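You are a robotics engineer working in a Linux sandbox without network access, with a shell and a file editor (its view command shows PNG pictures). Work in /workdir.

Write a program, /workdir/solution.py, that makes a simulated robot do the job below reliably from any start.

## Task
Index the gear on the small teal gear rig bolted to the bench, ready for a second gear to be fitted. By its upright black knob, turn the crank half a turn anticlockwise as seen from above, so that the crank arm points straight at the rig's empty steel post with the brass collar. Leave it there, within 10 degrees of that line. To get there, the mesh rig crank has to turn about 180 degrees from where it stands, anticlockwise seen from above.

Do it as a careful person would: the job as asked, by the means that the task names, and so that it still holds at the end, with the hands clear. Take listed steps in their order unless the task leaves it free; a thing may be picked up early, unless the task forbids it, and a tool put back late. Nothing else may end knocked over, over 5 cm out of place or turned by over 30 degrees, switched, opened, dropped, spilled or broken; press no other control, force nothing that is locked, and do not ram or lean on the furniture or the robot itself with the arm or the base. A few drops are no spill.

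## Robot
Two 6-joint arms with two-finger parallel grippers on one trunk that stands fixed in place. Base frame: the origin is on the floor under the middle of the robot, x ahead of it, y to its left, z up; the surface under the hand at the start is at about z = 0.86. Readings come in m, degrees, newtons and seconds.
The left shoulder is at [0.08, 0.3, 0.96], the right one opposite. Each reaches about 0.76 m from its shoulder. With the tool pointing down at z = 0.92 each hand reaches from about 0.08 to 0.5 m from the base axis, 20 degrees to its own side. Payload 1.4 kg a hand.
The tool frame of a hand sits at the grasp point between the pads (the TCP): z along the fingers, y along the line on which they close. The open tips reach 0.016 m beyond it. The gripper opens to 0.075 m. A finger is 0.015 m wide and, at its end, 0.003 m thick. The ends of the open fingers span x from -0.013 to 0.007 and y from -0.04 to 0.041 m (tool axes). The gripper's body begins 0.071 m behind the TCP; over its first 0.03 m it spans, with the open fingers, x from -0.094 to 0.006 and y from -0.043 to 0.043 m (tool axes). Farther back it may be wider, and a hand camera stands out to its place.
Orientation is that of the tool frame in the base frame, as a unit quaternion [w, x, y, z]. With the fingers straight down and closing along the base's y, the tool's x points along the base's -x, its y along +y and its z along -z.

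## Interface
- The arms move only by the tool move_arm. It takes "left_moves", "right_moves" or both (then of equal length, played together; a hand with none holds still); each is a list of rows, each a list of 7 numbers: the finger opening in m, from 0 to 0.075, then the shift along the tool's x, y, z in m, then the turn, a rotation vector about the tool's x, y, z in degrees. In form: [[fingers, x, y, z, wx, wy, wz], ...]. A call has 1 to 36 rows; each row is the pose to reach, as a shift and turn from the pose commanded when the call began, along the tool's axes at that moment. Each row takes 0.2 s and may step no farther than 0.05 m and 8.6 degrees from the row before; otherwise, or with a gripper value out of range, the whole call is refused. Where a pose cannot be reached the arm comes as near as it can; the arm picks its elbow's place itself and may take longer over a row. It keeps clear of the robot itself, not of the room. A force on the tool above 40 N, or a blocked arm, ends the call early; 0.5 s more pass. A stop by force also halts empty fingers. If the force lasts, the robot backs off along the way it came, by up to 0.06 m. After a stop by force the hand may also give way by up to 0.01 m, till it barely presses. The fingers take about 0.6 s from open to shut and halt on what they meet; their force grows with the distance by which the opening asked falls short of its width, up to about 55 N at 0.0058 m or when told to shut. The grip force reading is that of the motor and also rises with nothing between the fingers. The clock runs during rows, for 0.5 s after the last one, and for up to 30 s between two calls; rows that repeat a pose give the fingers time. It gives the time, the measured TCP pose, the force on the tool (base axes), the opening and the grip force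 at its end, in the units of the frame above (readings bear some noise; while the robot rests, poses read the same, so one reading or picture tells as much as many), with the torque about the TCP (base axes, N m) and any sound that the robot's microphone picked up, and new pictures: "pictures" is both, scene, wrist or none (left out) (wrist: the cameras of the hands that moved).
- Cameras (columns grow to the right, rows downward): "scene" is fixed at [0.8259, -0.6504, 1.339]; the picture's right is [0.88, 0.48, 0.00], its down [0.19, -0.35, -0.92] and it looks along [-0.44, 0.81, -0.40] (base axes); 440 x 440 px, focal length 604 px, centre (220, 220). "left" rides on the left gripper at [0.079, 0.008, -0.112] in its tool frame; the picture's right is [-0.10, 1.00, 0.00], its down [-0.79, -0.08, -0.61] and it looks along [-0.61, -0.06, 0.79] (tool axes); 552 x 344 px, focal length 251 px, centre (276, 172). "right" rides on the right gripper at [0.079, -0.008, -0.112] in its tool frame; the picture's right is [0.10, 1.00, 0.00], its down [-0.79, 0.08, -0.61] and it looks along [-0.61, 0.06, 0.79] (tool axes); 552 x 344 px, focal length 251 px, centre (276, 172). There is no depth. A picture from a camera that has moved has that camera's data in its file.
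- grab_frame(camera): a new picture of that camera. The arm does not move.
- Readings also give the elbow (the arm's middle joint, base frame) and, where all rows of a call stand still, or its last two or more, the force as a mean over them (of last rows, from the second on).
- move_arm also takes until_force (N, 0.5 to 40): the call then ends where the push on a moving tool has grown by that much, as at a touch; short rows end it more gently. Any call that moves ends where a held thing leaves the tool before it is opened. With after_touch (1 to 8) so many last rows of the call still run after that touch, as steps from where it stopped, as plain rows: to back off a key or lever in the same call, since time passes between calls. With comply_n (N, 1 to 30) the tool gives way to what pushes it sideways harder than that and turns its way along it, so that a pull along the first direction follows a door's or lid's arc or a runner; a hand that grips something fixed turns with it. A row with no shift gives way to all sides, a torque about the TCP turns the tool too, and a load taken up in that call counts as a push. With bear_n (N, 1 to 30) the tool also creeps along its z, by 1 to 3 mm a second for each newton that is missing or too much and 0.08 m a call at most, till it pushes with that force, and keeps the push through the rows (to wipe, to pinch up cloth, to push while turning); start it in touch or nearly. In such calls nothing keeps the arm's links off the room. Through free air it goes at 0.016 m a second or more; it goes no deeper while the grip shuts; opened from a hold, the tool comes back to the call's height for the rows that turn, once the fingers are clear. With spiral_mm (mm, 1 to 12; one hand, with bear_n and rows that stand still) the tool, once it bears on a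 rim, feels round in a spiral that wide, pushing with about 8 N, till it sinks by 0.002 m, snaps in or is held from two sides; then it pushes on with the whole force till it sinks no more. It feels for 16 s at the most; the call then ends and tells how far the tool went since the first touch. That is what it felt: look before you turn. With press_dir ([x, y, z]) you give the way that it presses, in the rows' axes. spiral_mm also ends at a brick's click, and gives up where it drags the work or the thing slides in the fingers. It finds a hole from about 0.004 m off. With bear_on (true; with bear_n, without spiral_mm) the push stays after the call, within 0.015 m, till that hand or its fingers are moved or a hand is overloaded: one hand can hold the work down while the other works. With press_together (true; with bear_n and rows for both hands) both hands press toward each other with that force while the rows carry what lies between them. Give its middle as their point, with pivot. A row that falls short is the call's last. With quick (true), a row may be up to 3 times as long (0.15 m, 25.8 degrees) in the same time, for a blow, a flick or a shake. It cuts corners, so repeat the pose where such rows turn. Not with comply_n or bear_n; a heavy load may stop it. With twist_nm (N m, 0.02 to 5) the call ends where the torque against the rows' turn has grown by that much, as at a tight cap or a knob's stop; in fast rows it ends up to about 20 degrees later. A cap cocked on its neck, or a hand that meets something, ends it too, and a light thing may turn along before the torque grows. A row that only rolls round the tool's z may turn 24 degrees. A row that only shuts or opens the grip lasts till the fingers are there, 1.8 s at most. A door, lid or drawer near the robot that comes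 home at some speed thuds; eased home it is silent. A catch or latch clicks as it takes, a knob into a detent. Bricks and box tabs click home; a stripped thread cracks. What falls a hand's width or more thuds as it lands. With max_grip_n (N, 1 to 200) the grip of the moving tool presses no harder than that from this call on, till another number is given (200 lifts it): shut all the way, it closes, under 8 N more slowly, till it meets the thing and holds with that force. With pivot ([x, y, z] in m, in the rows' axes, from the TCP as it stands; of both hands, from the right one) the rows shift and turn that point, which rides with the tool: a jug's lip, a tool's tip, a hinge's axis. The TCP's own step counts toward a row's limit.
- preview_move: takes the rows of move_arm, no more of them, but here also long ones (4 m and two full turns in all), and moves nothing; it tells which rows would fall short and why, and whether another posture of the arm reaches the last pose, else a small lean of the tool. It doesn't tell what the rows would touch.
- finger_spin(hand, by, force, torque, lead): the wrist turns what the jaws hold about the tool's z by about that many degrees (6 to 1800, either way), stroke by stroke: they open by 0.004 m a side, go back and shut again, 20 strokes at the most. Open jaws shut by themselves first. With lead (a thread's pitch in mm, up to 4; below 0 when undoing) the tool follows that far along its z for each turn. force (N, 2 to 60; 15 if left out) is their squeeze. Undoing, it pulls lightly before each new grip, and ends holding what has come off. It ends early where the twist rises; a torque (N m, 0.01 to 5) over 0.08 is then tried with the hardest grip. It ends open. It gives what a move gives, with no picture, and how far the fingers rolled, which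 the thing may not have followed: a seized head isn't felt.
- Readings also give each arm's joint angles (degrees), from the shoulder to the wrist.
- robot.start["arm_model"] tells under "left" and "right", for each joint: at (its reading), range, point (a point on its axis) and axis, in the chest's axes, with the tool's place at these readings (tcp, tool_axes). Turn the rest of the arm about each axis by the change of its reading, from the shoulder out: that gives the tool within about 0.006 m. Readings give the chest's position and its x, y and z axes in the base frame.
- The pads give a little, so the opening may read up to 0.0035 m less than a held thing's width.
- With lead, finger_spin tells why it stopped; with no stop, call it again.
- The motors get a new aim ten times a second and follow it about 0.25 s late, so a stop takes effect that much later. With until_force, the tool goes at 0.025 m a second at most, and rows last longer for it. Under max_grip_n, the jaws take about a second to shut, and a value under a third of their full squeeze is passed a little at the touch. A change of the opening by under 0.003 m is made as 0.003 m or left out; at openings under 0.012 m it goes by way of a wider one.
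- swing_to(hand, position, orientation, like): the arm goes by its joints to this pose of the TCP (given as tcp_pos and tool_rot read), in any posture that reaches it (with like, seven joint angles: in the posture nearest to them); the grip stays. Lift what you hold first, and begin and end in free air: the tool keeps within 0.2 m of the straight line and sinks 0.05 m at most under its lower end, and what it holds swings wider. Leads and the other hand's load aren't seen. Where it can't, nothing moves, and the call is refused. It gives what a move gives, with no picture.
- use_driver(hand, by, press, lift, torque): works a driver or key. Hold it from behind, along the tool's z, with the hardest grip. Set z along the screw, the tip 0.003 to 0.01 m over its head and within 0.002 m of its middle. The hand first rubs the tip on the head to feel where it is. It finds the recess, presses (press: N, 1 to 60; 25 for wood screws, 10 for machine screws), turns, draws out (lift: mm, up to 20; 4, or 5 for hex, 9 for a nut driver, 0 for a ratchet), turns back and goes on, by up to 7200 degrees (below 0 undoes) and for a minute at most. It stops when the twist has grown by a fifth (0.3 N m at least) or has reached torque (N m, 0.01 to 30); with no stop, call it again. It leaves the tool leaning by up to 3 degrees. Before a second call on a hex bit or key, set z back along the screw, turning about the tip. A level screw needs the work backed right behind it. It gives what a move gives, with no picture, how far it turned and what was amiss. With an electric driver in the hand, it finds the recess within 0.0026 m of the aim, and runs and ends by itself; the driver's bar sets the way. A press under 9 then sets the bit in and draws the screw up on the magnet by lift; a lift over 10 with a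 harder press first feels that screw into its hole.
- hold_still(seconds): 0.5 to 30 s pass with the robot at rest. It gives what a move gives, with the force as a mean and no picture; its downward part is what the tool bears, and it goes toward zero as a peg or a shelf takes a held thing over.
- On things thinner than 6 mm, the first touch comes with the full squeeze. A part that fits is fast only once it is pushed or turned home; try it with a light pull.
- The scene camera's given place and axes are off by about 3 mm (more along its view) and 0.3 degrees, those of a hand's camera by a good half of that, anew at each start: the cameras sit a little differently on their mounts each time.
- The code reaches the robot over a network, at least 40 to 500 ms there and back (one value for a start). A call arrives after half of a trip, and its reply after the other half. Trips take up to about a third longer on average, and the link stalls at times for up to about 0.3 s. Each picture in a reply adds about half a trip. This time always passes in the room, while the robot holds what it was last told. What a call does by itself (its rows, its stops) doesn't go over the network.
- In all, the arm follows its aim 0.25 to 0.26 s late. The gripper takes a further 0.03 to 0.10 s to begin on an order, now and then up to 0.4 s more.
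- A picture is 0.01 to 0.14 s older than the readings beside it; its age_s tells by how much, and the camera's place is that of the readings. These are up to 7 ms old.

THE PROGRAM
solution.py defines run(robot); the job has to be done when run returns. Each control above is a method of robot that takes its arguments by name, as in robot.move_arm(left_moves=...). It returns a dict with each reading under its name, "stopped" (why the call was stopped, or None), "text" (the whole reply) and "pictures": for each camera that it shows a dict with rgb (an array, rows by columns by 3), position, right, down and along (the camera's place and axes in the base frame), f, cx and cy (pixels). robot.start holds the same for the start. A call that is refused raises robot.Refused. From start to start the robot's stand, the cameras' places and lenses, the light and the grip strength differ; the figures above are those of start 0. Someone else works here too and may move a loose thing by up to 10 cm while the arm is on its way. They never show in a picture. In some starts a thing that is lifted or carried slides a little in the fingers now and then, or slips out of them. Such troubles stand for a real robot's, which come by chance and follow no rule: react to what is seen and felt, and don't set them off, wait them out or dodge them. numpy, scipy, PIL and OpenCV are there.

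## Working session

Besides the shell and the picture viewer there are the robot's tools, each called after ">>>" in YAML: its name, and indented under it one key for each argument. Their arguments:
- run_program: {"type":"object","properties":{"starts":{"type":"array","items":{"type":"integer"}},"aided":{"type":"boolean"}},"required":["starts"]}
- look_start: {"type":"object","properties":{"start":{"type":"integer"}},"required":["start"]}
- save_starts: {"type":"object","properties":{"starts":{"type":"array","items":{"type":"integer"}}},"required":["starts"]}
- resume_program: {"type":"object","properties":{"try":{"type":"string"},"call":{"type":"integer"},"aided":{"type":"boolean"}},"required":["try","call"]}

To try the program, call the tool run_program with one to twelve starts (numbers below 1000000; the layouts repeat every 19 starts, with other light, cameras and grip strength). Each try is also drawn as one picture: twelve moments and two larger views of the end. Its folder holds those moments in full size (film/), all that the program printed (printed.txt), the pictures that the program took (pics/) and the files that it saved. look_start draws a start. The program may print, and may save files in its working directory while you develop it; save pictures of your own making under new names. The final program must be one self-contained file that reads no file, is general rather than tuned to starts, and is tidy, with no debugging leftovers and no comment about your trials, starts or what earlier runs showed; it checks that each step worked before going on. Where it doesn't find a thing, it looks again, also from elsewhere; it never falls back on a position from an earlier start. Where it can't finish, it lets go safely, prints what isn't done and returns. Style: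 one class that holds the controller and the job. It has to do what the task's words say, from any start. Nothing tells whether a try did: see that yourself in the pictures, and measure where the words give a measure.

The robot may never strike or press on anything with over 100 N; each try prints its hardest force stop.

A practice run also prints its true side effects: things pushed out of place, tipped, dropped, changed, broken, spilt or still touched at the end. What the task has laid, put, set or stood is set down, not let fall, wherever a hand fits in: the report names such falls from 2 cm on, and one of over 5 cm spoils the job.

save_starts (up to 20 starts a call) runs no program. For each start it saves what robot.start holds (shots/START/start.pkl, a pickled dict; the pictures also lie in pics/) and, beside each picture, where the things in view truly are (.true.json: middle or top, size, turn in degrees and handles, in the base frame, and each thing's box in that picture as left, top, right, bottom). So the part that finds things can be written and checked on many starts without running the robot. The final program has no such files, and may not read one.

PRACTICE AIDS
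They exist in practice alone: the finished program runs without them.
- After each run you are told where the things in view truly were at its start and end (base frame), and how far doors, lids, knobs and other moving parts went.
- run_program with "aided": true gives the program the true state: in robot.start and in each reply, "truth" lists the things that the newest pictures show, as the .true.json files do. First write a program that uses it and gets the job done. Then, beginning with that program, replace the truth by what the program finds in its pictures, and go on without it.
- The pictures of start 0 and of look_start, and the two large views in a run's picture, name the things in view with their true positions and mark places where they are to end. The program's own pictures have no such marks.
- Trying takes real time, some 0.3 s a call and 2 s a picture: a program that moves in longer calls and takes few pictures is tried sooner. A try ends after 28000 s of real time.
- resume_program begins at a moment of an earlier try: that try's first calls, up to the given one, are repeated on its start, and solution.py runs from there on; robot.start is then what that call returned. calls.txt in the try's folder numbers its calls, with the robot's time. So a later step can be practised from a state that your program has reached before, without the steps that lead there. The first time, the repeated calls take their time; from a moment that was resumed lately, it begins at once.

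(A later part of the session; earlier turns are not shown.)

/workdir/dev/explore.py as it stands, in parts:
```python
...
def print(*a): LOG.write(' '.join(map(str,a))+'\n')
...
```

>>> run_program:
  starts: [301,302,303,304,305,306,307,308,309,310,311,312]

```text
start 301: the program ran to its end; ended at 151 s after 85 calls; force stops 0; side effects: none; picture: runs/018_start301/film.png
truly, at the start (base frame, m): mesh rig crank middle [0.71, -0.041, 0.9], turned to 0.0 degrees (shut 0.0, open 360.0); ink pad middle [0.51, -0.45, 0.868], turned -90.0 degrees; 15 mm spanner middle [0.62, 0.355, 0.864], turned -88.0 degrees; sponge middle [0.655, -0.25, 0.876]; steel parts tray middle [0.65, 0.17, 0.871], turned -90.0 degrees; bench scale tare button middle [0.644, -0.515, 0.879], slid to -0.0 (shut 0.0, open 0.002); steel tender panel middle [0.65, 0.54, 0.861], turned -90.0 degrees; new change gear middle [0.75, 0.3, 0.866], turned -90.0 degrees; bench scale middle [0.73, -0.46, 0.869], turned -90.0 degrees; second tool chest drawer middle [0.516, 0.11, 0.549], slid to 0.0 (shut 0.0, open 0.375); job card middle [0.68, -0.63, 0.861], turned -87.0 degrees; oily eccentric middle [0.78, 0.52, 0.868], turned -40.0 degrees
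truly, at the end (base frame, m): mesh rig crank middle [0.71, -0.055, 0.9], turned to 181.3 degrees (shut 0.0, open 360.0); 15 mm spanner middle [0.62, 0.355, 0.864], turned -88.0 degrees; sponge middle [0.655, -0.25, 0.876]; steel parts tray middle [0.65, 0.17, 0.871], turned -90.0 degrees; thick slide block middle [0.81, -0.012, 0.867], turned -95.0 degrees; thin slide block middle [0.81, 0.05, 0.865], turned -86.0 degrees; steel tender panel middle [0.65, 0.54, 0.861], turned -90.0 degrees; new change gear middle [0.75, 0.3, 0.866], turned -90.0 degrees; pot of small nuts middle [0.79, -0.32, 0.898], turned -90.0 degrees; gauge lifting knob middle [0.916, -0.165, 1.041], slid to -0.0 (shut 0.0, open 0.024); test pump lever middle [0.915, 0.047, 1.052], turned to -0.0 degrees (shut 0.0, open 40.0); weighing dish middle [0.88, -0.31, 0.878], turned -90.0 degrees; let-off valve middle [0.962, -0.045, 0.93], turned to 0.0 degrees (shut 0.0, open 90.0); pump ram middle [0.915, 0.13, 0.973], slid to 0.0 (shut 0.0, open 0.032); oily eccentric middle [0.78, 0.52, 0.868], turned -40.0 degrees
truly, parts that move: mesh rig crank turns from 0 (shut) to 360 (open) degrees: 0 at the start, 0 to 181.3 on the way, 181.3 at the end; bench scale tare button slides from 0 (shut) to 2 (open) mm: -0 at the start, -0 to -0 on the way, -0 at the end; second tool chest drawer slides from 0 (shut) to 375 (open) mm: 0 at the start, 0 to 0 on the way, 0 at the end; gauge lifting knob slides from 0 (shut) to 24 (open) mm: -0 at the start, -0 to -0 on the way, -0 at the end; test pump lever turns from 0 (shut) to 40 (open) degrees: -0 at the start, -0 to -0 on the way, -0 at the end; let-off valve turns from 0 (shut) to 90 (open) degrees: 0 at the start, 0 to 0 on the way, 0 at the end; pump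 ram slides from 0 (shut) to 32 (open) mm: 0 at the start, 0 to 0 on the way, 0 at the end; gauge needle turns from 0 (shut) to 350 (open) degrees: -0 at the start, -0 to -0 on the way, -0 at the end
Done: the crank points at the post, 1.5 degrees off the line.

start 302: the program ran to its end; ended at 135 s after 69 calls; force stops 0; side effects: none; picture: runs/018_start302/film.png
truly, at the start (base frame, m): mesh rig crank middle [0.71, -0.041, 0.9], turned to 0.0 degrees (shut 0.0, open 360.0); ink pad middle [0.51, -0.45, 0.868], turned -90.0 degrees; 15 mm spanner middle [0.62, 0.355, 0.864], turned -88.0 degrees; sponge middle [0.655, -0.25, 0.876]; steel parts tray middle [0.65, 0.17, 0.871], turned -90.0 degrees; top tool chest drawer middle [0.516, 0.11, 0.665], slid to 0.0 (shut 0.0, open 0.375); bench scale tare button middle [0.644, -0.515, 0.879], slid to -0.0 (shut 0.0, open 0.002); steel tender panel middle [0.65, 0.54, 0.861], turned -90.0 degrees; bench scale middle [0.73, -0.46, 0.869], turned -90.0 degrees; second tool chest drawer middle [0.516, 0.11, 0.549], slid to 0.0 (shut 0.0, open 0.375); job card middle [0.68, -0.63, 0.861], turned -87.0 degrees
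truly, at the end (base frame, m): mesh rig crank middle [0.71, -0.055, 0.9], turned to 180.7 degrees (shut 0.0, open 360.0); sponge middle [0.655, -0.25, 0.876]; 15 mm spanner middle [0.62, 0.355, 0.864], turned -88.0 degrees; steel parts tray middle [0.65, 0.17, 0.871], turned -90.0 degrees; top tool chest drawer middle [0.516, 0.11, 0.665], slid to 0.0 (shut 0.0, open 0.375); thick slide block middle [0.81, -0.012, 0.867], turned -95.0 degrees; pot of small nuts middle [0.79, -0.32, 0.898], turned -90.0 degrees; steel tender panel middle [0.65, 0.54, 0.861], turned -90.0 degrees; thin slide block middle [0.81, 0.05, 0.865], turned -86.0 degrees; new change gear middle [0.75, 0.3, 0.866], turned -90.0 degrees; ink pad middle [0.51, -0.45, 0.868], turned -90.0 degrees; gauge lifting knob middle [0.916, -0.165, 1.041], slid to -0.0 (shut 0.0, open 0.024); second tool chest drawer middle [0.516, 0.11, 0.549], slid to 0.0 (shut 0.0, open 0.375); test pump lever middle [0.915, 0.047, 1.052], turned to -0.0 degrees (shut 0.0, open 40.0); weighing dish middle [0.88, -0.31, 0.878], turned -90.0 degrees; let-off valve middle [0.962, -0.045, 0.93], turned to 0.0 degrees (shut 0.0, open 90.0)
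truly, parts that move: mesh rig crank turns from 0 (shut) to 360 (open) degrees: 0 at the start, 0 to 180.7 on the way, 180.7 at the end; top tool chest drawer slides from 0 (shut) to 375 (open) mm: 0 at the start, 0 to 0 on the way, 0 at the end; bench scale tare button slides from 0 (shut) to 2 (open) mm: -0 at the start, -0 to -0 on the way, -0 at the end; second tool chest drawer slides from 0 (shut) to 375 (open) mm: 0 at the start, 0 to 0 on the way, 0 at the end; gauge lifting knob slides from 0 (shut) to 24 (open) mm: -0 at the start, -0 to -0 on the way, -0 at the end; test pump lever turns from 0 (shut) to 40 (open) degrees: -0 at the start, -0 to -0 on the way, -0 at the end; let-off valve turns from 0 (shut) to 90 (open) degrees: 0 at the start, 0 to 0 on the way, 0 at the end; pump ram slides from 0 (shut) to 32 (open) mm: 0 at the start, 0 to 0 on the way, 0 at the end
Done: the crank points at the post, 0.6 degrees off the line.

start 303: the program ran to its end; ended at 161 s after 85 calls; force stops 0; side effects: none; picture: runs/018_start303/film.png
truly, at the start (base frame, m): mesh rig crank middle [0.71, -0.041, 0.9], turned to 0.0 degrees (shut 0.0, open 360.0); ink pad middle [0.51, -0.45, 0.868], turned -90.0 degrees; 15 mm spanner middle [0.62, 0.355, 0.864], turned -88.0 degrees; sponge middle [0.655, -0.25, 0.876]; steel parts tray middle [0.65, 0.17, 0.871], turned -90.0 degrees; bench scale tare button middle [0.644, -0.515, 0.879], slid to -0.0 (shut 0.0, open 0.002); steel tender panel middle [0.65, 0.54, 0.861], turned -90.0 degrees; bench scale middle [0.73, -0.46, 0.869], turned -90.0 degrees; pot of small nuts middle [0.79, -0.32, 0.898], turned -90.0 degrees; job card middle [0.68, -0.63, 0.861], turned -87.0 degrees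; oily eccentric middle [0.78, 0.52, 0.868], turned -40.0 degrees
truly, at the end (base frame, m): mesh rig crank middle [0.71, -0.055, 0.9], turned to 179.8 degrees (shut 0.0, open 360.0); sponge middle [0.655, -0.25, 0.876]; 15 mm spanner middle [0.62, 0.355, 0.864], turned -88.0 degrees; steel parts tray middle [0.65, 0.17, 0.871], turned -90.0 degrees; thick slide block middle [0.81, -0.012, 0.867], turned -95.0 degrees; pot of small nuts middle [0.79, -0.32, 0.898], turned -90.0 degrees; thin slide block middle [0.81, 0.05, 0.865], turned -86.0 degrees; steel tender panel middle [0.65, 0.54, 0.861], turned -90.0 degrees; new change gear middle [0.75, 0.3, 0.866], turned -90.0 degrees; ink pad middle [0.51, -0.45, 0.868], turned -90.0 degrees; gauge lifting knob middle [0.916, -0.165, 1.041], slid to -0.0 (shut 0.0, open 0.024); test pump lever middle [0.915, 0.047, 1.052], turned to -0.0 degrees (shut 0.0, open 40.0); weighing dish middle [0.88, -0.31, 0.878], turned -90.0 degrees; let-off valve middle [0.962, -0.045, 0.93], turned to 0.0 degrees (shut 0.0, open 90.0); oily eccentric middle [0.78, 0.52, 0.868], turned -40.0 degrees
truly, parts that move: mesh rig crank turns from 0 (shut) to 360 (open) degrees: 0 at the start, 0 to 179.8 on the way, 179.8 at the end; bench scale tare button slides from 0 (shut) to 2 (open) mm: -0 at the start, -0 to -0 on the way, -0 at the end; gauge lifting knob slides from 0 (shut) to 24 (open) mm: -0 at the start, -0 to -0 on the way, -0 at the end; test pump lever turns from 0 (shut) to 40 (open) degrees: -0 at the start, -0 to -0 on the way, -0 at the end; let-off valve turns from 0 (shut) to 90 (open) degrees: 0 at the start, 0 to 0 on the way, 0 at the end; pump ram slides from 0 (shut) to 32 (open) mm: 0 at the start, 0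 to 0 on the way, 0 at the end; degreaser spray trigger turns from 0 (shut) to 20 (open) degrees: -0 at the start, -0 to -0 on the way, -0 at the end
Done: the crank points at the post, 0.1 degrees off the line.

start 304: the program ran to its end; ended at 123 s after 69 calls; force stops 0; side effects: none; picture: runs/018_start304/film.png
truly, at the start (base frame, m): mesh rig crank middle [0.66, -0.041, 0.9], turned to 0.0 degrees (shut 0.0, open 360.0); ink pad middle [0.46, -0.45, 0.868], turned -90.0 degrees; 15 mm spanner middle [0.57, 0.355, 0.864], turned -88.0 degrees; sponge middle [0.605, -0.25, 0.876]; steel parts tray middle [0.6, 0.17, 0.871], turned -90.0 degrees; bench scale tare button middle [0.594, -0.515, 0.879], slid to -0.0 (shut 0.0, open 0.002); top tool chest drawer middle [0.466, 0.11, 0.665], slid to 0.0 (shut 0.0, open 0.375); steel tender panel middle [0.6, 0.54, 0.861], turned -90.0 degrees; bench scale middle [0.68, -0.46, 0.869], turned -90.0 degrees; pot of small nuts middle [0.74, -0.32, 0.898], turned -90.0 degrees; oily eccentric middle [0.73, 0.52, 0.868], turned -40.0 degrees; job card middle [0.63, -0.63, 0.861], turned -87.0 degrees; weighing dish middle [0.83, -0.31, 0.878], turned -90.0 degrees; thin slide block middle [0.76, 0.05, 0.865], turned -86.0 degrees
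truly, at the end (base frame, m): mesh rig crank middle [0.66, -0.055, 0.9], turned to 181.1 degrees (shut 0.0, open 360.0); 15 mm spanner middle [0.57, 0.355, 0.864], turned -88.0 degrees; sponge middle [0.605, -0.25, 0.876]; steel parts tray middle [0.6, 0.17, 0.871], turned -90.0 degrees; top tool chest drawer middle [0.466, 0.11, 0.665], slid to 0.0 (shut 0.0, open 0.375); new change gear middle [0.7, 0.3, 0.866], turned -90.0 degrees; steel tender panel middle [0.6, 0.54, 0.861], turned -90.0 degrees; thick slide block middle [0.76, -0.012, 0.867], turned -95.0 degrees; pot of small nuts middle [0.74, -0.32, 0.898], turned -90.0 degrees; thin slide block middle [0.76, 0.05, 0.865], turned -86.0 degrees; ink pad middle [0.46, -0.45, 0.868], turned -90.0 degrees; gauge lifting knob middle [0.866, -0.165, 1.041], slid to -0.0 (shut 0.0, open 0.024); oily eccentric middle [0.73, 0.52, 0.868], turned -40.0 degrees; test pump lever middle [0.865, 0.047, 1.052], turned to -0.0 degrees (shut 0.0, open 40.0); weighing dish middle [0.83, -0.31, 0.878], turned -90.0 degrees; let-off valve middle [0.912, -0.045, 0.93], turned to 0.0 degrees (shut 0.0, open 90.0)
truly, parts that move: mesh rig crank turns from 0 (shut) to 360 (open) degrees: 0 at the start, 0 to 181.1 on the way, 181.1 at the end; bench scale tare button slides from 0 (shut) to 2 (open) mm: -0 at the start, -0 to -0 on the way, -0 at the end; top tool chest drawer slides from 0 (shut) to 375 (open) mm: 0 at the start, 0 to 0 on the way, 0 at the end; gauge lifting knob slides from 0 (shut) to 24 (open) mm: -0 at the start, -0 to -0 on the way, -0 at the end; test pump lever turns from 0 (shut) to 40 (open) degrees: -0 at the start, -0 to -0 on the way, -0 at the end; let-off valve turns from 0 (shut) to 90 (open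) degrees: 0 at the start, 0 to 0 on the way, 0 at the end; pump ram slides from 0 (shut) to 32 (open) mm: 0 at the start, 0 to 0 on the way, 0 at the end
Done: the crank points at the post, 1.2 degrees off the line.

start 305: the program ran to its end; ended at 133 s after 76 calls; force stops 0; side effects: none; picture: runs/018_start305/film.png
truly, at the start (base frame, m): mesh rig crank middle [0.71, 0.009, 0.9], turned to 0.0 degrees (shut 0.0, open 360.0); ink pad middle [0.51, -0.4, 0.868], turned -90.0 degrees; 15 mm spanner middle [0.62, 0.405, 0.864], turned -88.0 degrees; steel parts tray middle [0.65, 0.22, 0.871], turned -90.0 degrees; sponge middle [0.655, -0.2, 0.876]; bench scale tare button middle [0.644, -0.465, 0.879], slid to -0.0 (shut 0.0, open 0.002); bench scale middle [0.73, -0.41, 0.869], turned -90.0 degrees; steel tender panel middle [0.65, 0.59, 0.861], turned -90.0 degrees; pot of small nuts middle [0.79, -0.27, 0.898], turned -90.0 degrees; job card middle [0.68, -0.58, 0.861], turned -87.0 degrees
truly, at the end (base frame, m): mesh rig crank middle [0.71, -0.005, 0.9], turned to 179.7 degrees (shut 0.0, open 360.0); sponge middle [0.655, -0.2, 0.876]; 15 mm spanner middle [0.62, 0.405, 0.864], turned -88.0 degrees; steel parts tray middle [0.65, 0.22, 0.871], turned -90.0 degrees; thick slide block middle [0.81, 0.038, 0.867], turned -95.0 degrees; pot of small nuts middle [0.79, -0.27, 0.898], turned -90.0 degrees; thin slide block middle [0.81, 0.1, 0.865], turned -86.0 degrees; ink pad middle [0.51, -0.4, 0.868], turned -90.0 degrees; new change gear middle [0.75, 0.35, 0.866], turned -90.0 degrees; gauge lifting knob middle [0.916, -0.115, 1.041], slid to -0.0 (shut 0.0, open 0.024); steel tender panel middle [0.65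, 0.59, 0.861], turned -90.0 degrees; bench scale middle [0.73, -0.41, 0.869], turned -90.0 degrees; weighing dish middle [0.88, -0.26, 0.878], turned -90.0 degrees; test pump lever middle [0.915, 0.097, 1.052], turned to -0.0 degrees (shut 0.0, open 40.0); bench scale tare button middle [0.644, -0.465, 0.879], slid to -0.0 (shut 0.0, open 0.002); let-off valve middle [0.962, 0.005, 0.93], turned to 0.0 degrees (shut 0.0, open 90.0)
truly, parts that move: mesh rig crank turns from 0 (shut) to 360 (open) degrees: 0 at the start, -0.2 to 179.7 on the way, 179.7 at the end; bench scale tare button slides from 0 (shut) to 2 (open) mm: -0 at the start, -0 to -0 on the way, -0 at the end; test pump lever turns from 0 (shut) to 40 (open) degrees: -0 at the start, -0 to -0 on the way, -0 at the end; let-off valve turns from 0 (shut) to 90 (open) degrees: 0 at the start, 0 to 0 on the way, 0 at the end; gauge lifting knob slides from 0 (shut) to 24 (open) mm: -0 at the start, -0 to -0 on the way, -0 at the end; pump ram slides from 0 (shut) to 32 (open) mm: 0 at the start, 0 to 0 on the way, 0 at the end; pressure needle turns from 0 (shut) to 270 (open) degrees: 0 at the start, 0 to 0 on the way, 0 at the end; vice jaw slides from 0 (shut) to 80 (open) mm: 0 at the start, 0 to 0 on the way, 0 at the end
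Done: the crank points at the post, 0.3 degrees off the line.

start 306: the program ran to its end; ended at 139 s after 69 calls; force stops 0; side effects: none; picture: runs/018_start306/film.png
truly, at the start (base frame, m): mesh rig crank middle [0.71, -0.041, 0.9], turned to 0.0 degrees (shut 0.0, open 360.0); ink pad middle [0.51, -0.45, 0.868], turned -90.0 degrees; 15 mm spanner middle [0.62, 0.355, 0.864], turned -88.0 degrees; sponge middle [0.655, -0.25, 0.876]; steel parts tray middle [0.65, 0.17, 0.871], turned -90.0 degrees; bench scale tare button middle [0.644, -0.515, 0.879], slid to -0.0 (shut 0.0, open 0.002); steel tender panel middle [0.65, 0.54, 0.861], turned -90.0 degrees; new change gear middle [0.75, 0.3, 0.866], turned -90.0 degrees; bench scale middle [0.73, -0.46, 0.869], turned -90.0 degrees; job card middle [0.68, -0.63, 0.861], turned -87.0 degrees
truly, at the end (base frame, m): mesh rig crank middle [0.71, -0.055, 0.9], turned to 179.4 degrees (shut 0.0, open 360.0); 15 mm spanner middle [0.62, 0.355, 0.864], turned -88.0 degrees; sponge middle [0.655, -0.25, 0.876]; steel parts tray middle [0.65, 0.17, 0.871], turned -90.0 degrees; thick slide block middle [0.81, -0.012, 0.867], turned -95.0 degrees; steel tender panel middle [0.65, 0.54, 0.861], turned -90.0 degrees; pot of small nuts middle [0.79, -0.32, 0.898], turned -90.0 degrees; thin slide block middle [0.81, 0.05, 0.865], turned -86.0 degrees; new change gear middle [0.75, 0.3, 0.866], turned -90.0 degrees; gauge lifting knob middle [0.916, -0.165, 1.041], slid to -0.0 (shut 0.0, open 0.024); test pump lever middle [0.915, 0.047, 1.052], turned to -0.0 degrees (shut 0.0, open 40.0); weighing dish middle [0.88, -0.31, 0.878], turned -90.0 degrees; let-off valve middle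 [0.962, -0.045, 0.93], turned to 0.0 degrees (shut 0.0, open 90.0); oily eccentric middle [0.78, 0.52, 0.868], turned -40.0 degrees
truly, parts that move: mesh rig crank turns from 0 (shut) to 360 (open) degrees: 0 at the start, 0 to 179.4 on the way, 179.4 at the end; bench scale tare button slides from 0 (shut) to 2 (open) mm: -0 at the start, -0 to -0 on the way, -0 at the end; gauge lifting knob slides from 0 (shut) to 24 (open) mm: -0 at the start, -0 to -0 on the way, -0 at the end; test pump lever turns from 0 (shut) to 40 (open) degrees: -0 at the start, -0 to -0 on the way, -0 at the end; let-off valve turns from 0 (shut) to 90 (open) degrees: 0 at the start, 0 to 0 on the way, 0 at the end; pump ram slides from 0 (shut) to 32 (open) mm: 0 at the start, 0 to 0 on the way, 0 at the end
Done: the crank points at the post, 1.0 degrees off the line.

start 307: the program ran to its end; ended at 142 s after 69 calls; force stops 0; side effects: none; picture: runs/018_start307/film.png
truly, at the start (base frame, m): mesh rig crank middle [0.66, -0.041, 0.9], turned to 0.0 degrees (shut 0.0, open 360.0); ink pad middle [0.46, -0.45, 0.868], turned -90.0 degrees; 15 mm spanner middle [0.57, 0.355, 0.864], turned -88.0 degrees; sponge middle [0.605, -0.25, 0.876]; steel parts tray middle [0.6, 0.17, 0.871], turned -90.0 degrees; bench scale tare button middle [0.594, -0.515, 0.879], slid to -0.0 (shut 0.0, open 0.002); new change gear middle [0.7, 0.3, 0.866], turned -90.0 degrees; steel tender panel middle [0.6, 0.54, 0.861], turned -90.0 degrees; bench scale middle [0.68, -0.46, 0.869], turned -90.0 degrees; oily eccentric middle [0.73, 0.52, 0.868], turned -40.0 degrees; job card middle [0.63, -0.63, 0.861], turned -87.0 degrees; thin slide block middle [0.76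, 0.05, 0.865], turned -86.0 degrees; sanding block middle [0.605, 0.695, 0.875], turned -2.0 degrees
truly, at the end (base frame, m): mesh rig crank middle [0.66, -0.055, 0.9], turned to 179.4 degrees (shut 0.0, open 360.0); 15 mm spanner middle [0.57, 0.355, 0.864], turned -88.0 degrees; sponge middle [0.605, -0.25, 0.876]; steel parts tray middle [0.6, 0.17, 0.871], turned -90.0 degrees; new change gear middle [0.7, 0.3, 0.866], turned -90.0 degrees; steel tender panel middle [0.6, 0.54, 0.861], turned -90.0 degrees; thick slide block middle [0.76, -0.012, 0.867], turned -95.0 degrees; pot of small nuts middle [0.74, -0.32, 0.898], turned -90.0 degrees; thin slide block middle [0.76, 0.05, 0.865], turned -86.0 degrees; gauge lifting knob middle [0.866, -0.165, 1.041], slid to -0.0 (shut 0.0, open 0.024); oily eccentric middle [0.73, 0.52, 0.868], turned -40.0 degrees; test pump lever middle [0.865, 0.047, 1.052], turned to -0.0 degrees (shut 0.0, open 40.0); weighing dish middle [0.83, -0.31, 0.878], turned -90.0 degrees; let-off valve middle [0.912, -0.045, 0.93], turned to 0.0 degrees (shut 0.0, open 90.0); sanding block middle [0.605, 0.695, 0.875], turned -2.0 degrees; pump ram middle [0.865, 0.13, 0.973], slid to 0.0 (shut 0.0, open 0.032)
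truly, parts that move: mesh rig crank turns from 0 (shut) to 360 (open) degrees: 0 at the start, -0.1 to 179.4 on the way, 179.4 at the end; bench scale tare button slides from 0 (shut) to 2 (open) mm: -0 at the start, -0 to -0 on the way, -0 at the end; gauge lifting knob slides from 0 (shut) to 24 (open) mm: -0 at the start, -0 to -0 on the way, -0 at the end; test pump lever turns from 0 (shut) to 40 (open) degrees: -0 at the start, -0 to -0 on the way, -0 at the end; let-off valve turns from 0 (shut) to 90 (open) degrees: 0 at the start, 0 to 0 on the way, 0 at the end; pump ram slides from 0 (shut) to 32 (open) mm: 0 at the start, 0 to 0 on the way, 0 at the end
Done: the crank points at the post, 0.6 degrees off the line.

start 308: the program ran to its end; ended at 143 s after 76 calls; force stops 0; side effects: none; picture: runs/018_start308/film.png
truly, at the start (base frame, m): mesh rig crank middle [0.71, 0.009, 0.9], turned to 0.0 degrees (shut 0.0, open 360.0); ink pad middle [0.51, -0.4, 0.868], turned -90.0 degrees; 15 mm spanner middle [0.62, 0.405, 0.864], turned -88.0 degrees; steel parts tray middle [0.65, 0.22, 0.871], turned -90.0 degrees; sponge middle [0.655, -0.2, 0.876]; bench scale tare button middle [0.644, -0.465, 0.879], slid to -0.0 (shut 0.0, open 0.002); bench scale middle [0.73, -0.41, 0.869], turned -90.0 degrees; steel tender panel middle [0.65, 0.59, 0.861], turned -90.0 degrees; pot of small nuts middle [0.79, -0.27, 0.898], turned -90.0 degrees; job card middle [0.68, -0.58, 0.861], turned -87.0 degrees
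truly, at the end (base frame, m): mesh rig crank middle [0.71, -0.005, 0.9], turned to 180.1 degrees (shut 0.0, open 360.0); sponge middle [0.655, -0.2, 0.876]; 15 mm spanner middle [0.62, 0.405, 0.864], turned -88.0 degrees; steel parts tray middle [0.65, 0.22, 0.871], turned -90.0 degrees; thick slide block middle [0.81, 0.038, 0.867], turned -95.0 degrees; pot of small nuts middle [0.79, -0.27, 0.898], turned -90.0 degrees; thin slide block middle [0.81, 0.1, 0.865], turned -86.0 degrees; ink pad middle [0.51, -0.4, 0.868], turned -90.0 degrees; gauge lifting knob middle [0.916, -0.115, 1.041], slid to -0.0 (shut 0.0, open 0.024); new change gear middle [0.75, 0.35, 0.866], turned -90.0 degrees; steel tender panel middle [0.65, 0.59, 0.861], turned -90.0 degrees; test pump lever middle [0.915, 0.097, 1.052], turned to -0.0 degrees (shut 0.0, open 40.0); weighing dish middle [0.88, -0.26, 0.878], turned -90.0 degrees; bench scale middle [0.73, -0.41, 0.869], turned -90.0 degrees; bench scale tare button middle [0.644, -0.465, 0.879], slid to -0.0 (shut 0.0, open 0.002); let-off valve middle [0.962, 0.005, 0.93], turned to 0.0 degrees (shut 0.0, open 90.0)
truly, parts that move: mesh rig crank turns from 0 (shut) to 360 (open) degrees: 0 at the start, 0 to 180.1 on the way, 180.1 at the end; bench scale tare button slides from 0 (shut) to 2 (open) mm: -0 at the start, -0 to -0 on the way, -0 at the end; gauge lifting knob slides from 0 (shut) to 24 (open) mm: -0 at the start, -0 to -0 on the way, -0 at the end; test pump lever turns from 0 (shut) to 40 (open) degrees: -0 at the start, -0 to -0 on the way, -0 at the end; let-off valve turns from 0 (shut) to 90 (open) degrees: 0 at the start, 0 to 0 on the way, 0 at the end; pump ram slides from 0 (shut) to 32 (open) mm: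 0 at the start, 0 to 0 on the way, 0 at the end; pressure needle turns from 0 (shut) to 270 (open) degrees: 0 at the start, 0 to 0 on the way, 0 at the end; vice jaw slides from 0 (shut) to 80 (open) mm: 0 at the start, 0 to 0 on the way, 0 at the end
Done: the crank points at the post, 0.1 degrees off the line.

start 309: the program ran to its end; ended at 122 s after 69 calls; force stops 0; side effects: none; picture: runs/018_start309/film.png
truly, at the start (base frame, m): mesh rig crank middle [0.71, -0.041, 0.9], turned to 0.0 degrees (shut 0.0, open 360.0); ink pad middle [0.51, -0.45, 0.868], turned -90.0 degrees; 15 mm spanner middle [0.62, 0.355, 0.864], turned -88.0 degrees; sponge middle [0.655, -0.25, 0.876]; steel parts tray middle [0.65, 0.17, 0.871], turned -90.0 degrees; bench scale tare button middle [0.644, -0.515, 0.879], slid to -0.0 (shut 0.0, open 0.002); steel tender panel middle [0.65, 0.54, 0.861], turned -90.0 degrees; new change gear middle [0.75, 0.3, 0.866], turned -90.0 degrees; bench scale middle [0.73, -0.46, 0.869], turned -90.0 degrees; job card middle [0.68, -0.63, 0.861], turned -87.0 degrees; oily eccentric middle [0.78, 0.52, 0.868], turned -40.0 degrees
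truly, at the end (base frame, m): mesh rig crank middle [0.71, -0.055, 0.9], turned to 179.9 degrees (shut 0.0, open 360.0); 15 mm spanner middle [0.62, 0.355, 0.864], turned -88.0 degrees; sponge middle [0.655, -0.25, 0.876]; steel parts tray middle [0.65, 0.17, 0.871], turned -90.0 degrees; thick slide block middle [0.81, -0.012, 0.867], turned -95.0 degrees; thin slide block middle [0.81, 0.05, 0.865], turned -86.0 degrees; steel tender panel middle [0.65, 0.54, 0.861], turned -90.0 degrees; new change gear middle [0.75, 0.3, 0.866], turned -90.0 degrees; pot of small nuts middle [0.79, -0.32, 0.898], turned -90.0 degrees; gauge lifting knob middle [0.916, -0.165, 1.041], slid to -0.0 (shut 0.0, open 0.024); test pump lever middle [0.915, 0.047, 1.052], turned to -0.0 degrees (shut 0.0, open 40.0); weighing dish middle [0.88, -0.31, 0.878], turned -90.0 degrees; let-off valve middle [0.962, -0.045, 0.93], turned to 0.0 degrees (shut 0.0, open 90.0); oily eccentric middle [0.78, 0.52, 0.868], turned -40.0 degrees; pump ram middle [0.915, 0.13, 0.973], slid to 0.0 (shut 0.0, open 0.032)
truly, parts that move: mesh rig crank turns from 0 (shut) to 360 (open) degrees: 0 at the start, 0 to 179.9 on the way, 179.9 at the end; bench scale tare button slides from 0 (shut) to 2 (open) mm: -0 at the start, -0 to -0 on the way, -0 at the end; gauge lifting knob slides from 0 (shut) to 24 (open) mm: -0 at the start, -0 to -0 on the way, -0 at the end; test pump lever turns from 0 (shut) to 40 (open) degrees: -0 at the start, -0 to -0 on the way, -0 at the end; let-off valve turns from 0 (shut) to 90 (open) degrees: 0 at the start, 0 to 0 on the way, 0 at the end; pump ram slides from 0 (shut) to 32 (open) mm: 0 at the start, 0 to 0 on the way, 0 at the end; gauge needle turns from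 0 (shut) to 350 (open) degrees: -0 at the start, -0 to -0 on the way, -0 at the end
Done: the crank points at the post, 0.1 degrees off the line.

start 310: the program ran to its end; ended at 120 s after 69 calls; force stops 0; side effects: none; picture: runs/018_start310/film.png
truly, at the start (base frame, m): mesh rig crank middle [0.66, -0.041, 0.9], turned to 0.0 degrees (shut 0.0, open 360.0); ink pad middle [0.46, -0.45, 0.868], turned -90.0 degrees; 15 mm spanner middle [0.57, 0.355, 0.864], turned -88.0 degrees; sponge middle [0.605, -0.25, 0.876]; steel parts tray middle [0.6, 0.17, 0.871], turned -90.0 degrees; bench scale tare button middle [0.594, -0.515, 0.879], slid to -0.0 (shut 0.0, open 0.002); new change gear middle [0.7, 0.3, 0.866], turned -90.0 degrees; steel tender panel middle [0.6, 0.54, 0.861], turned -90.0 degrees; bench scale middle [0.68, -0.46, 0.869], turned -90.0 degrees; oily eccentric middle [0.73, 0.52, 0.868], turned -40.0 degrees; job card middle [0.63, -0.63, 0.861], turned -87.0 degrees; thin slide block middle [0.76, 0.05, 0.865], turned -86.0 degrees; sanding block middle [0.605, 0.695, 0.875], turned -2.0 degrees
truly, at the end (base frame, m): mesh rig crank middle [0.66, -0.055, 0.9], turned to 179.8 degrees (shut 0.0, open 360.0); 15 mm spanner middle [0.57, 0.355, 0.864], turned -88.0 degrees; sponge middle [0.605, -0.25, 0.876]; steel parts tray middle [0.6, 0.17, 0.871], turned -90.0 degrees; new change gear middle [0.7, 0.3, 0.866], turned -90.0 degrees; steel tender panel middle [0.6, 0.54, 0.861], turned -90.0 degrees; thick slide block middle [0.76, -0.012, 0.867], turned -95.0 degrees; pot of small nuts middle [0.74, -0.32, 0.898], turned -90.0 degrees; thin slide block middle [0.76, 0.05, 0.865], turned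 -86.0 degrees; gauge lifting knob middle [0.866, -0.165, 1.041], slid to -0.0 (shut 0.0, open 0.024); oily eccentric middle [0.73, 0.52, 0.868], turned -40.0 degrees; test pump lever middle [0.865, 0.047, 1.052], turned to -0.0 degrees (shut 0.0, open 40.0); weighing dish middle [0.83, -0.31, 0.878], turned -90.0 degrees; let-off valve middle [0.912, -0.045, 0.93], turned to 0.0 degrees (shut 0.0, open 90.0); sanding block middle [0.605, 0.695, 0.875], turned -2.0 degrees; pump ram middle [0.865, 0.13, 0.973], slid to 0.0 (shut 0.0, open 0.032)
truly, parts that move: mesh rig crank turns from 0 (shut) to 360 (open) degrees: 0 at the start, -0.1 to 179.8 on the way, 179.8 at the end; bench scale tare button slides from 0 (shut) to 2 (open) mm: -0 at the start, -0 to -0 on the way, -0 at the end; gauge lifting knob slides from 0 (shut) to 24 (open) mm: -0 at the start, -0 to -0 on the way, -0 at the end; test pump lever turns from 0 (shut) to 40 (open) degrees: -0 at the start, -0 to -0 on the way, -0 at the end; let-off valve turns from 0 (shut) to 90 (open) degrees: 0 at the start, 0 to 0 on the way, 0 at the end; pump ram slides from 0 (shut) to 32 (open) mm: 0 at the start, 0 to 0 on the way, 0 at the end
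Done: the crank points at the post, 0.1 degrees off the line.

start 311: the program ran to its end; ended at 186 s after 97 calls; force stops 0; side effects: none; picture: runs/018_start311/film.png
truly, at the start (base frame, m): mesh rig crank middle [0.71, 0.009, 0.9], turned to 0.0 degrees (shut 0.0, open 360.0); ink pad middle [0.51, -0.4, 0.868], turned -90.0 degrees; 15 mm spanner middle [0.62, 0.405, 0.864], turned -88.0 degrees; steel parts tray middle [0.65, 0.22, 0.871], turned -90.0 degrees; sponge middle [0.655, -0.2, 0.876]; bench scale middle [0.73, -0.41, 0.869], turned -90.0 degrees; new change gear middle [0.75, 0.35, 0.866], turned -90.0 degrees; steel tender panel middle [0.65, 0.59, 0.861], turned -90.0 degrees; job card middle [0.68, -0.58, 0.861], turned -87.0 degrees
truly, at the end (base frame, m): mesh rig crank middle [0.71, -0.005, 0.9], turned to 181.7 degrees (shut 0.0, open 360.0); sponge middle [0.655, -0.2, 0.876]; 15 mm spanner middle [0.62, 0.405, 0.864], turned -88.0 degrees; steel parts tray middle [0.65, 0.22, 0.871], turned -90.0 degrees; thick slide block middle [0.81, 0.038, 0.867], turned -95.0 degrees; pot of small nuts middle [0.79, -0.27, 0.898], turned -90.0 degrees; thin slide block middle [0.81, 0.1, 0.865], turned -86.0 degrees; ink pad middle [0.51, -0.4, 0.868], turned -90.0 degrees; new change gear middle [0.75, 0.35, 0.866], turned -90.0 degrees; gauge lifting knob middle [0.916, -0.115, 1.041], slid to -0.0 (shut 0.0, open 0.024); steel tender panel middle [0.65, 0.59, 0.861], turned -90.0 degrees; test pump lever middle [0.915, 0.097, 1.052], turned to -0.0 degrees (shut 0.0, open 40.0); bench scale middle [0.73, -0.41, 0.869], turned -90.0 degrees; weighing dish middle [0.88, -0.26, 0.878], turned -90.0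 degrees; bench scale tare button middle [0.644, -0.465, 0.879], slid to -0.0 (shut 0.0, open 0.002); let-off valve middle [0.962, 0.005, 0.93], turned to 0.0 degrees (shut 0.0, open 90.0)
truly, parts that move: mesh rig crank turns from 0 (shut) to 360 (open) degrees: 0 at the start, -0.6 to 181.7 on the way, 181.7 at the end; gauge lifting knob slides from 0 (shut) to 24 (open) mm: -0 at the start, -0 to -0 on the way, -0 at the end; test pump lever turns from 0 (shut) to 40 (open) degrees: -0 at the start, -0 to -0 on the way, -0 at the end; let-off valve turns from 0 (shut) to 90 (open) degrees: 0 at the start, 0 to 0 on the way, 0 at the end; pump ram slides from 0 (shut) to 32 (open) mm: 0 at the start, 0 to 0 on the way, 0 at the end; bench scale tare button slides from 0 (shut) to 2 (open) mm: -0 at the start, -0 to -0 on the way, -0 at the end; pressure needle turns from 0 (shut) to 270 (open) degrees: 0 at the start, 0 to 0 on the way, 0 at the end; vice jaw slides from 0 (shut) to 80 (open) mm: 0 at the start, 0 to 0 on the way, 0 at the end
Done: the crank points at the post, 2.1 degrees off the line.

start 312: the program ran to its end; ended at 138 s after 69 calls; force stops 0; side effects: none; picture: runs/018_start312/film.png
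truly, at the start (base frame, m): mesh rig crank middle [0.71, -0.041, 0.9], turned to 0.0 degrees (shut 0.0, open 360.0); ink pad middle [0.51, -0.45, 0.868], turned -90.0 degrees; steel parts tray middle [0.65, 0.17, 0.871], turned -90.0 degrees; top tool chest drawer middle [0.516, 0.11, 0.665], slid to 0.0 (shut 0.0, open 0.375); bench scale tare button middle [0.644, -0.515, 0.879], slid to -0.0 (shut 0.0, open 0.002); steel tender panel middle [0.65, 0.54, 0.861], turned -90.0 degrees; new change gear middle [0.75, 0.3, 0.866], turned -90.0 degrees; bench scale middle [0.73, -0.46, 0.869], turned -90.0 degrees; second tool chest drawer middle [0.516, 0.11, 0.549], slid to 0.0 (shut 0.0, open 0.375); job card middle [0.68, -0.63, 0.861], turned -87.0 degrees
truly, at the end (base frame, m): mesh rig crank middle [0.71, -0.055, 0.9], turned to 181.1 degrees (shut 0.0, open 360.0); sponge middle [0.655, -0.25, 0.876]; 15 mm spanner middle [0.62, 0.355, 0.864], turned -88.0 degrees; steel parts tray middle [0.65, 0.17, 0.871], turned -90.0 degrees; top tool chest drawer middle [0.516, 0.11, 0.665], slid to 0.0 (shut 0.0, open 0.375); thick slide block middle [0.81, -0.012, 0.867], turned -95.0 degrees; pot of small nuts middle [0.79, -0.32, 0.898], turned -90.0 degrees; thin slide block middle [0.81, 0.05, 0.865], turned -86.0 degrees; steel tender panel middle [0.65, 0.54, 0.861], turned -90.0 degrees; new change gear middle [0.75, 0.3, 0.866], turned -90.0 degrees; gauge lifting knob middle [0.916, -0.165, 1.041], slid to -0.0 (shut 0.0, open 0.024); second tool chest drawer middle [0.516, 0.11, 0.549], slid to 0.0 (shut 0.0, open 0.375); test pump lever middle [0.915, 0.047, 1.052], turned to -0.0 degrees (shut 0.0, open 40.0); weighing dish middle [0.88, -0.31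, 0.878], turned -90.0 degrees; let-off valve middle [0.962, -0.045, 0.93], turned to 0.0 degrees (shut 0.0, open 90.0); oily eccentric middle [0.78, 0.52, 0.868], turned -40.0 degrees
truly, parts that move: mesh rig crank turns from 0 (shut) to 360 (open) degrees: 0 at the start, 0 to 181.1 on the way, 181.1 at the end; top tool chest drawer slides from 0 (shut) to 375 (open) mm: 0 at the start, 0 to 0 on the way, 0 at the end; bench scale tare button slides from 0 (shut) to 2 (open) mm: -0 at the start, -0 to -0 on the way, -0 at the end; second tool chest drawer slides from 0 (shut) to 375 (open) mm: 0 at the start, 0 to 0 on the way, 0 at the end; gauge lifting knob slides from 0 (shut) to 24 (open) mm: -0 at the start, -0 to -0 on the way, -0 at the end; test pump lever turns from 0 (shut) to 40 (open) degrees: -0 at the start, -0 to -0 on the way, -0 at the end; let-off valve turns from 0 (shut) to 90 (open) degrees: 0 at the start, 0 to 0 on the way, 0 at the end; pump ram slides from 0 (shut) to 32 (open) mm: 0 at the start, 0 to 0 on the way, 0 at the end
Done: the crank points at the post, 1.3 degrees off the line.
```

View /workdir/runs/018_start311/film.png

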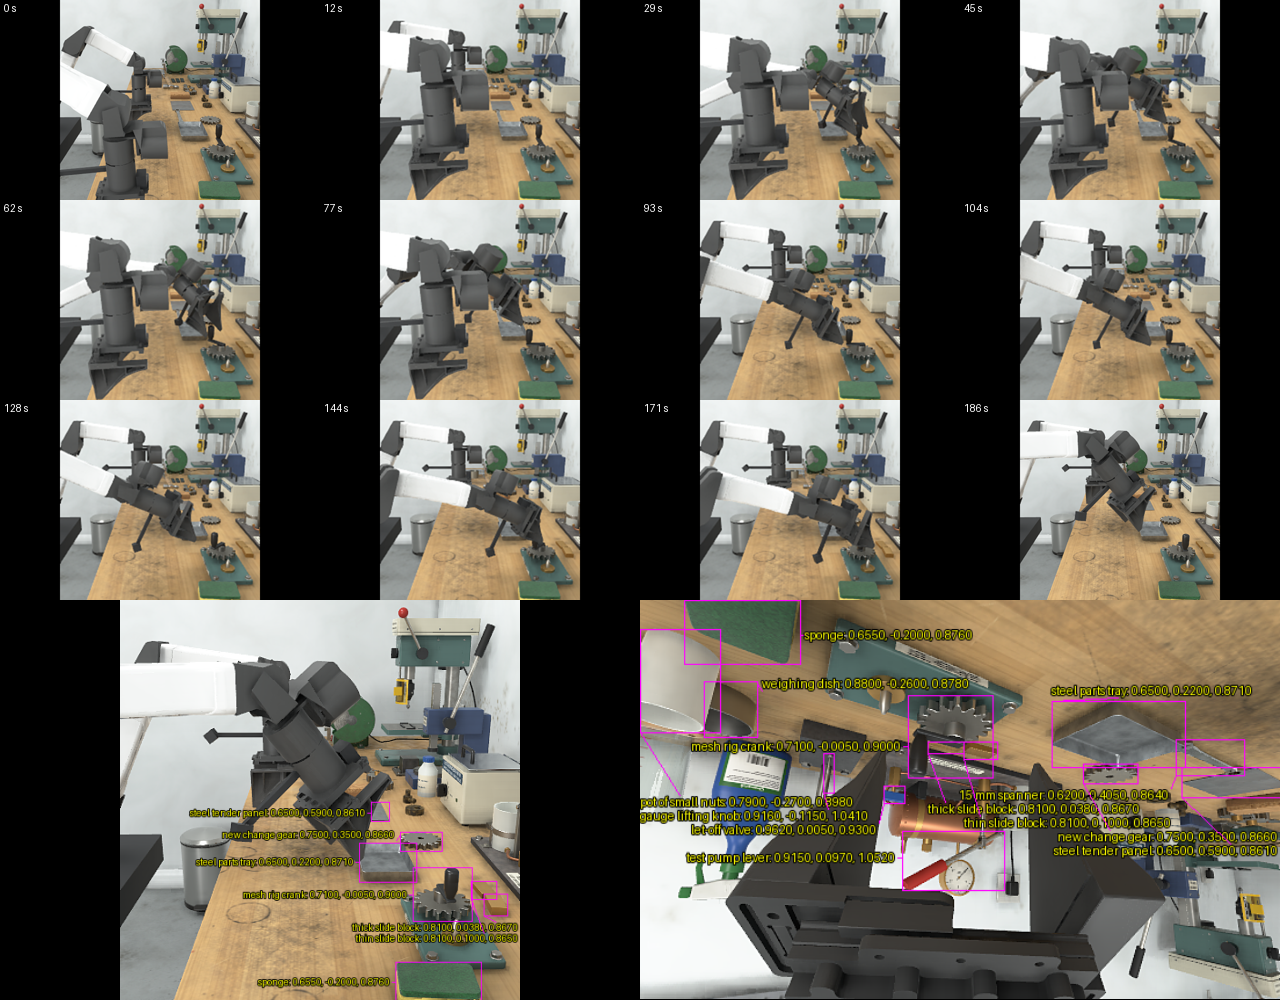

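```bash
cd /workdir && cmp solution.py runs/018_start311/solution.py && echo same && python3 - <<'E'
import glob
for d in sorted(glob.glob('runs/018_start*')):
    c=[l.split()[-1] for l in open(d+'/calls.txt')]
    runs=[len(x) for x in ''.join('m' if k=='move_arm' else ' ' for k in c).split()]
    print(d[-3:],runs)
E
```

```text
same
301 [1, 1, 15, 15, 15, 15, 15, 1]
302 [1, 1, 15, 15, 15, 15, 1]
303 [1, 1, 15, 15, 15, 15, 15, 1]
304 [1, 1, 15, 15, 15, 15, 1]
305 [1, 1, 1, 1, 15, 15, 1, 15, 15, 1]
306 [1, 1, 15, 15, 15, 15, 1]
307 [1, 1, 15, 15, 15, 15, 1]
308 [1, 1, 1, 1, 15, 15, 1, 15, 15, 1]
309 [1, 1, 15, 15, 15, 15, 1]
310 [1, 1, 15, 15, 15, 15, 1]
311 [1, 1, 1, 1, 15, 15, 1, 20, 15, 15, 1]
312 [1, 1, 15, 15, 15, 15, 1]
```

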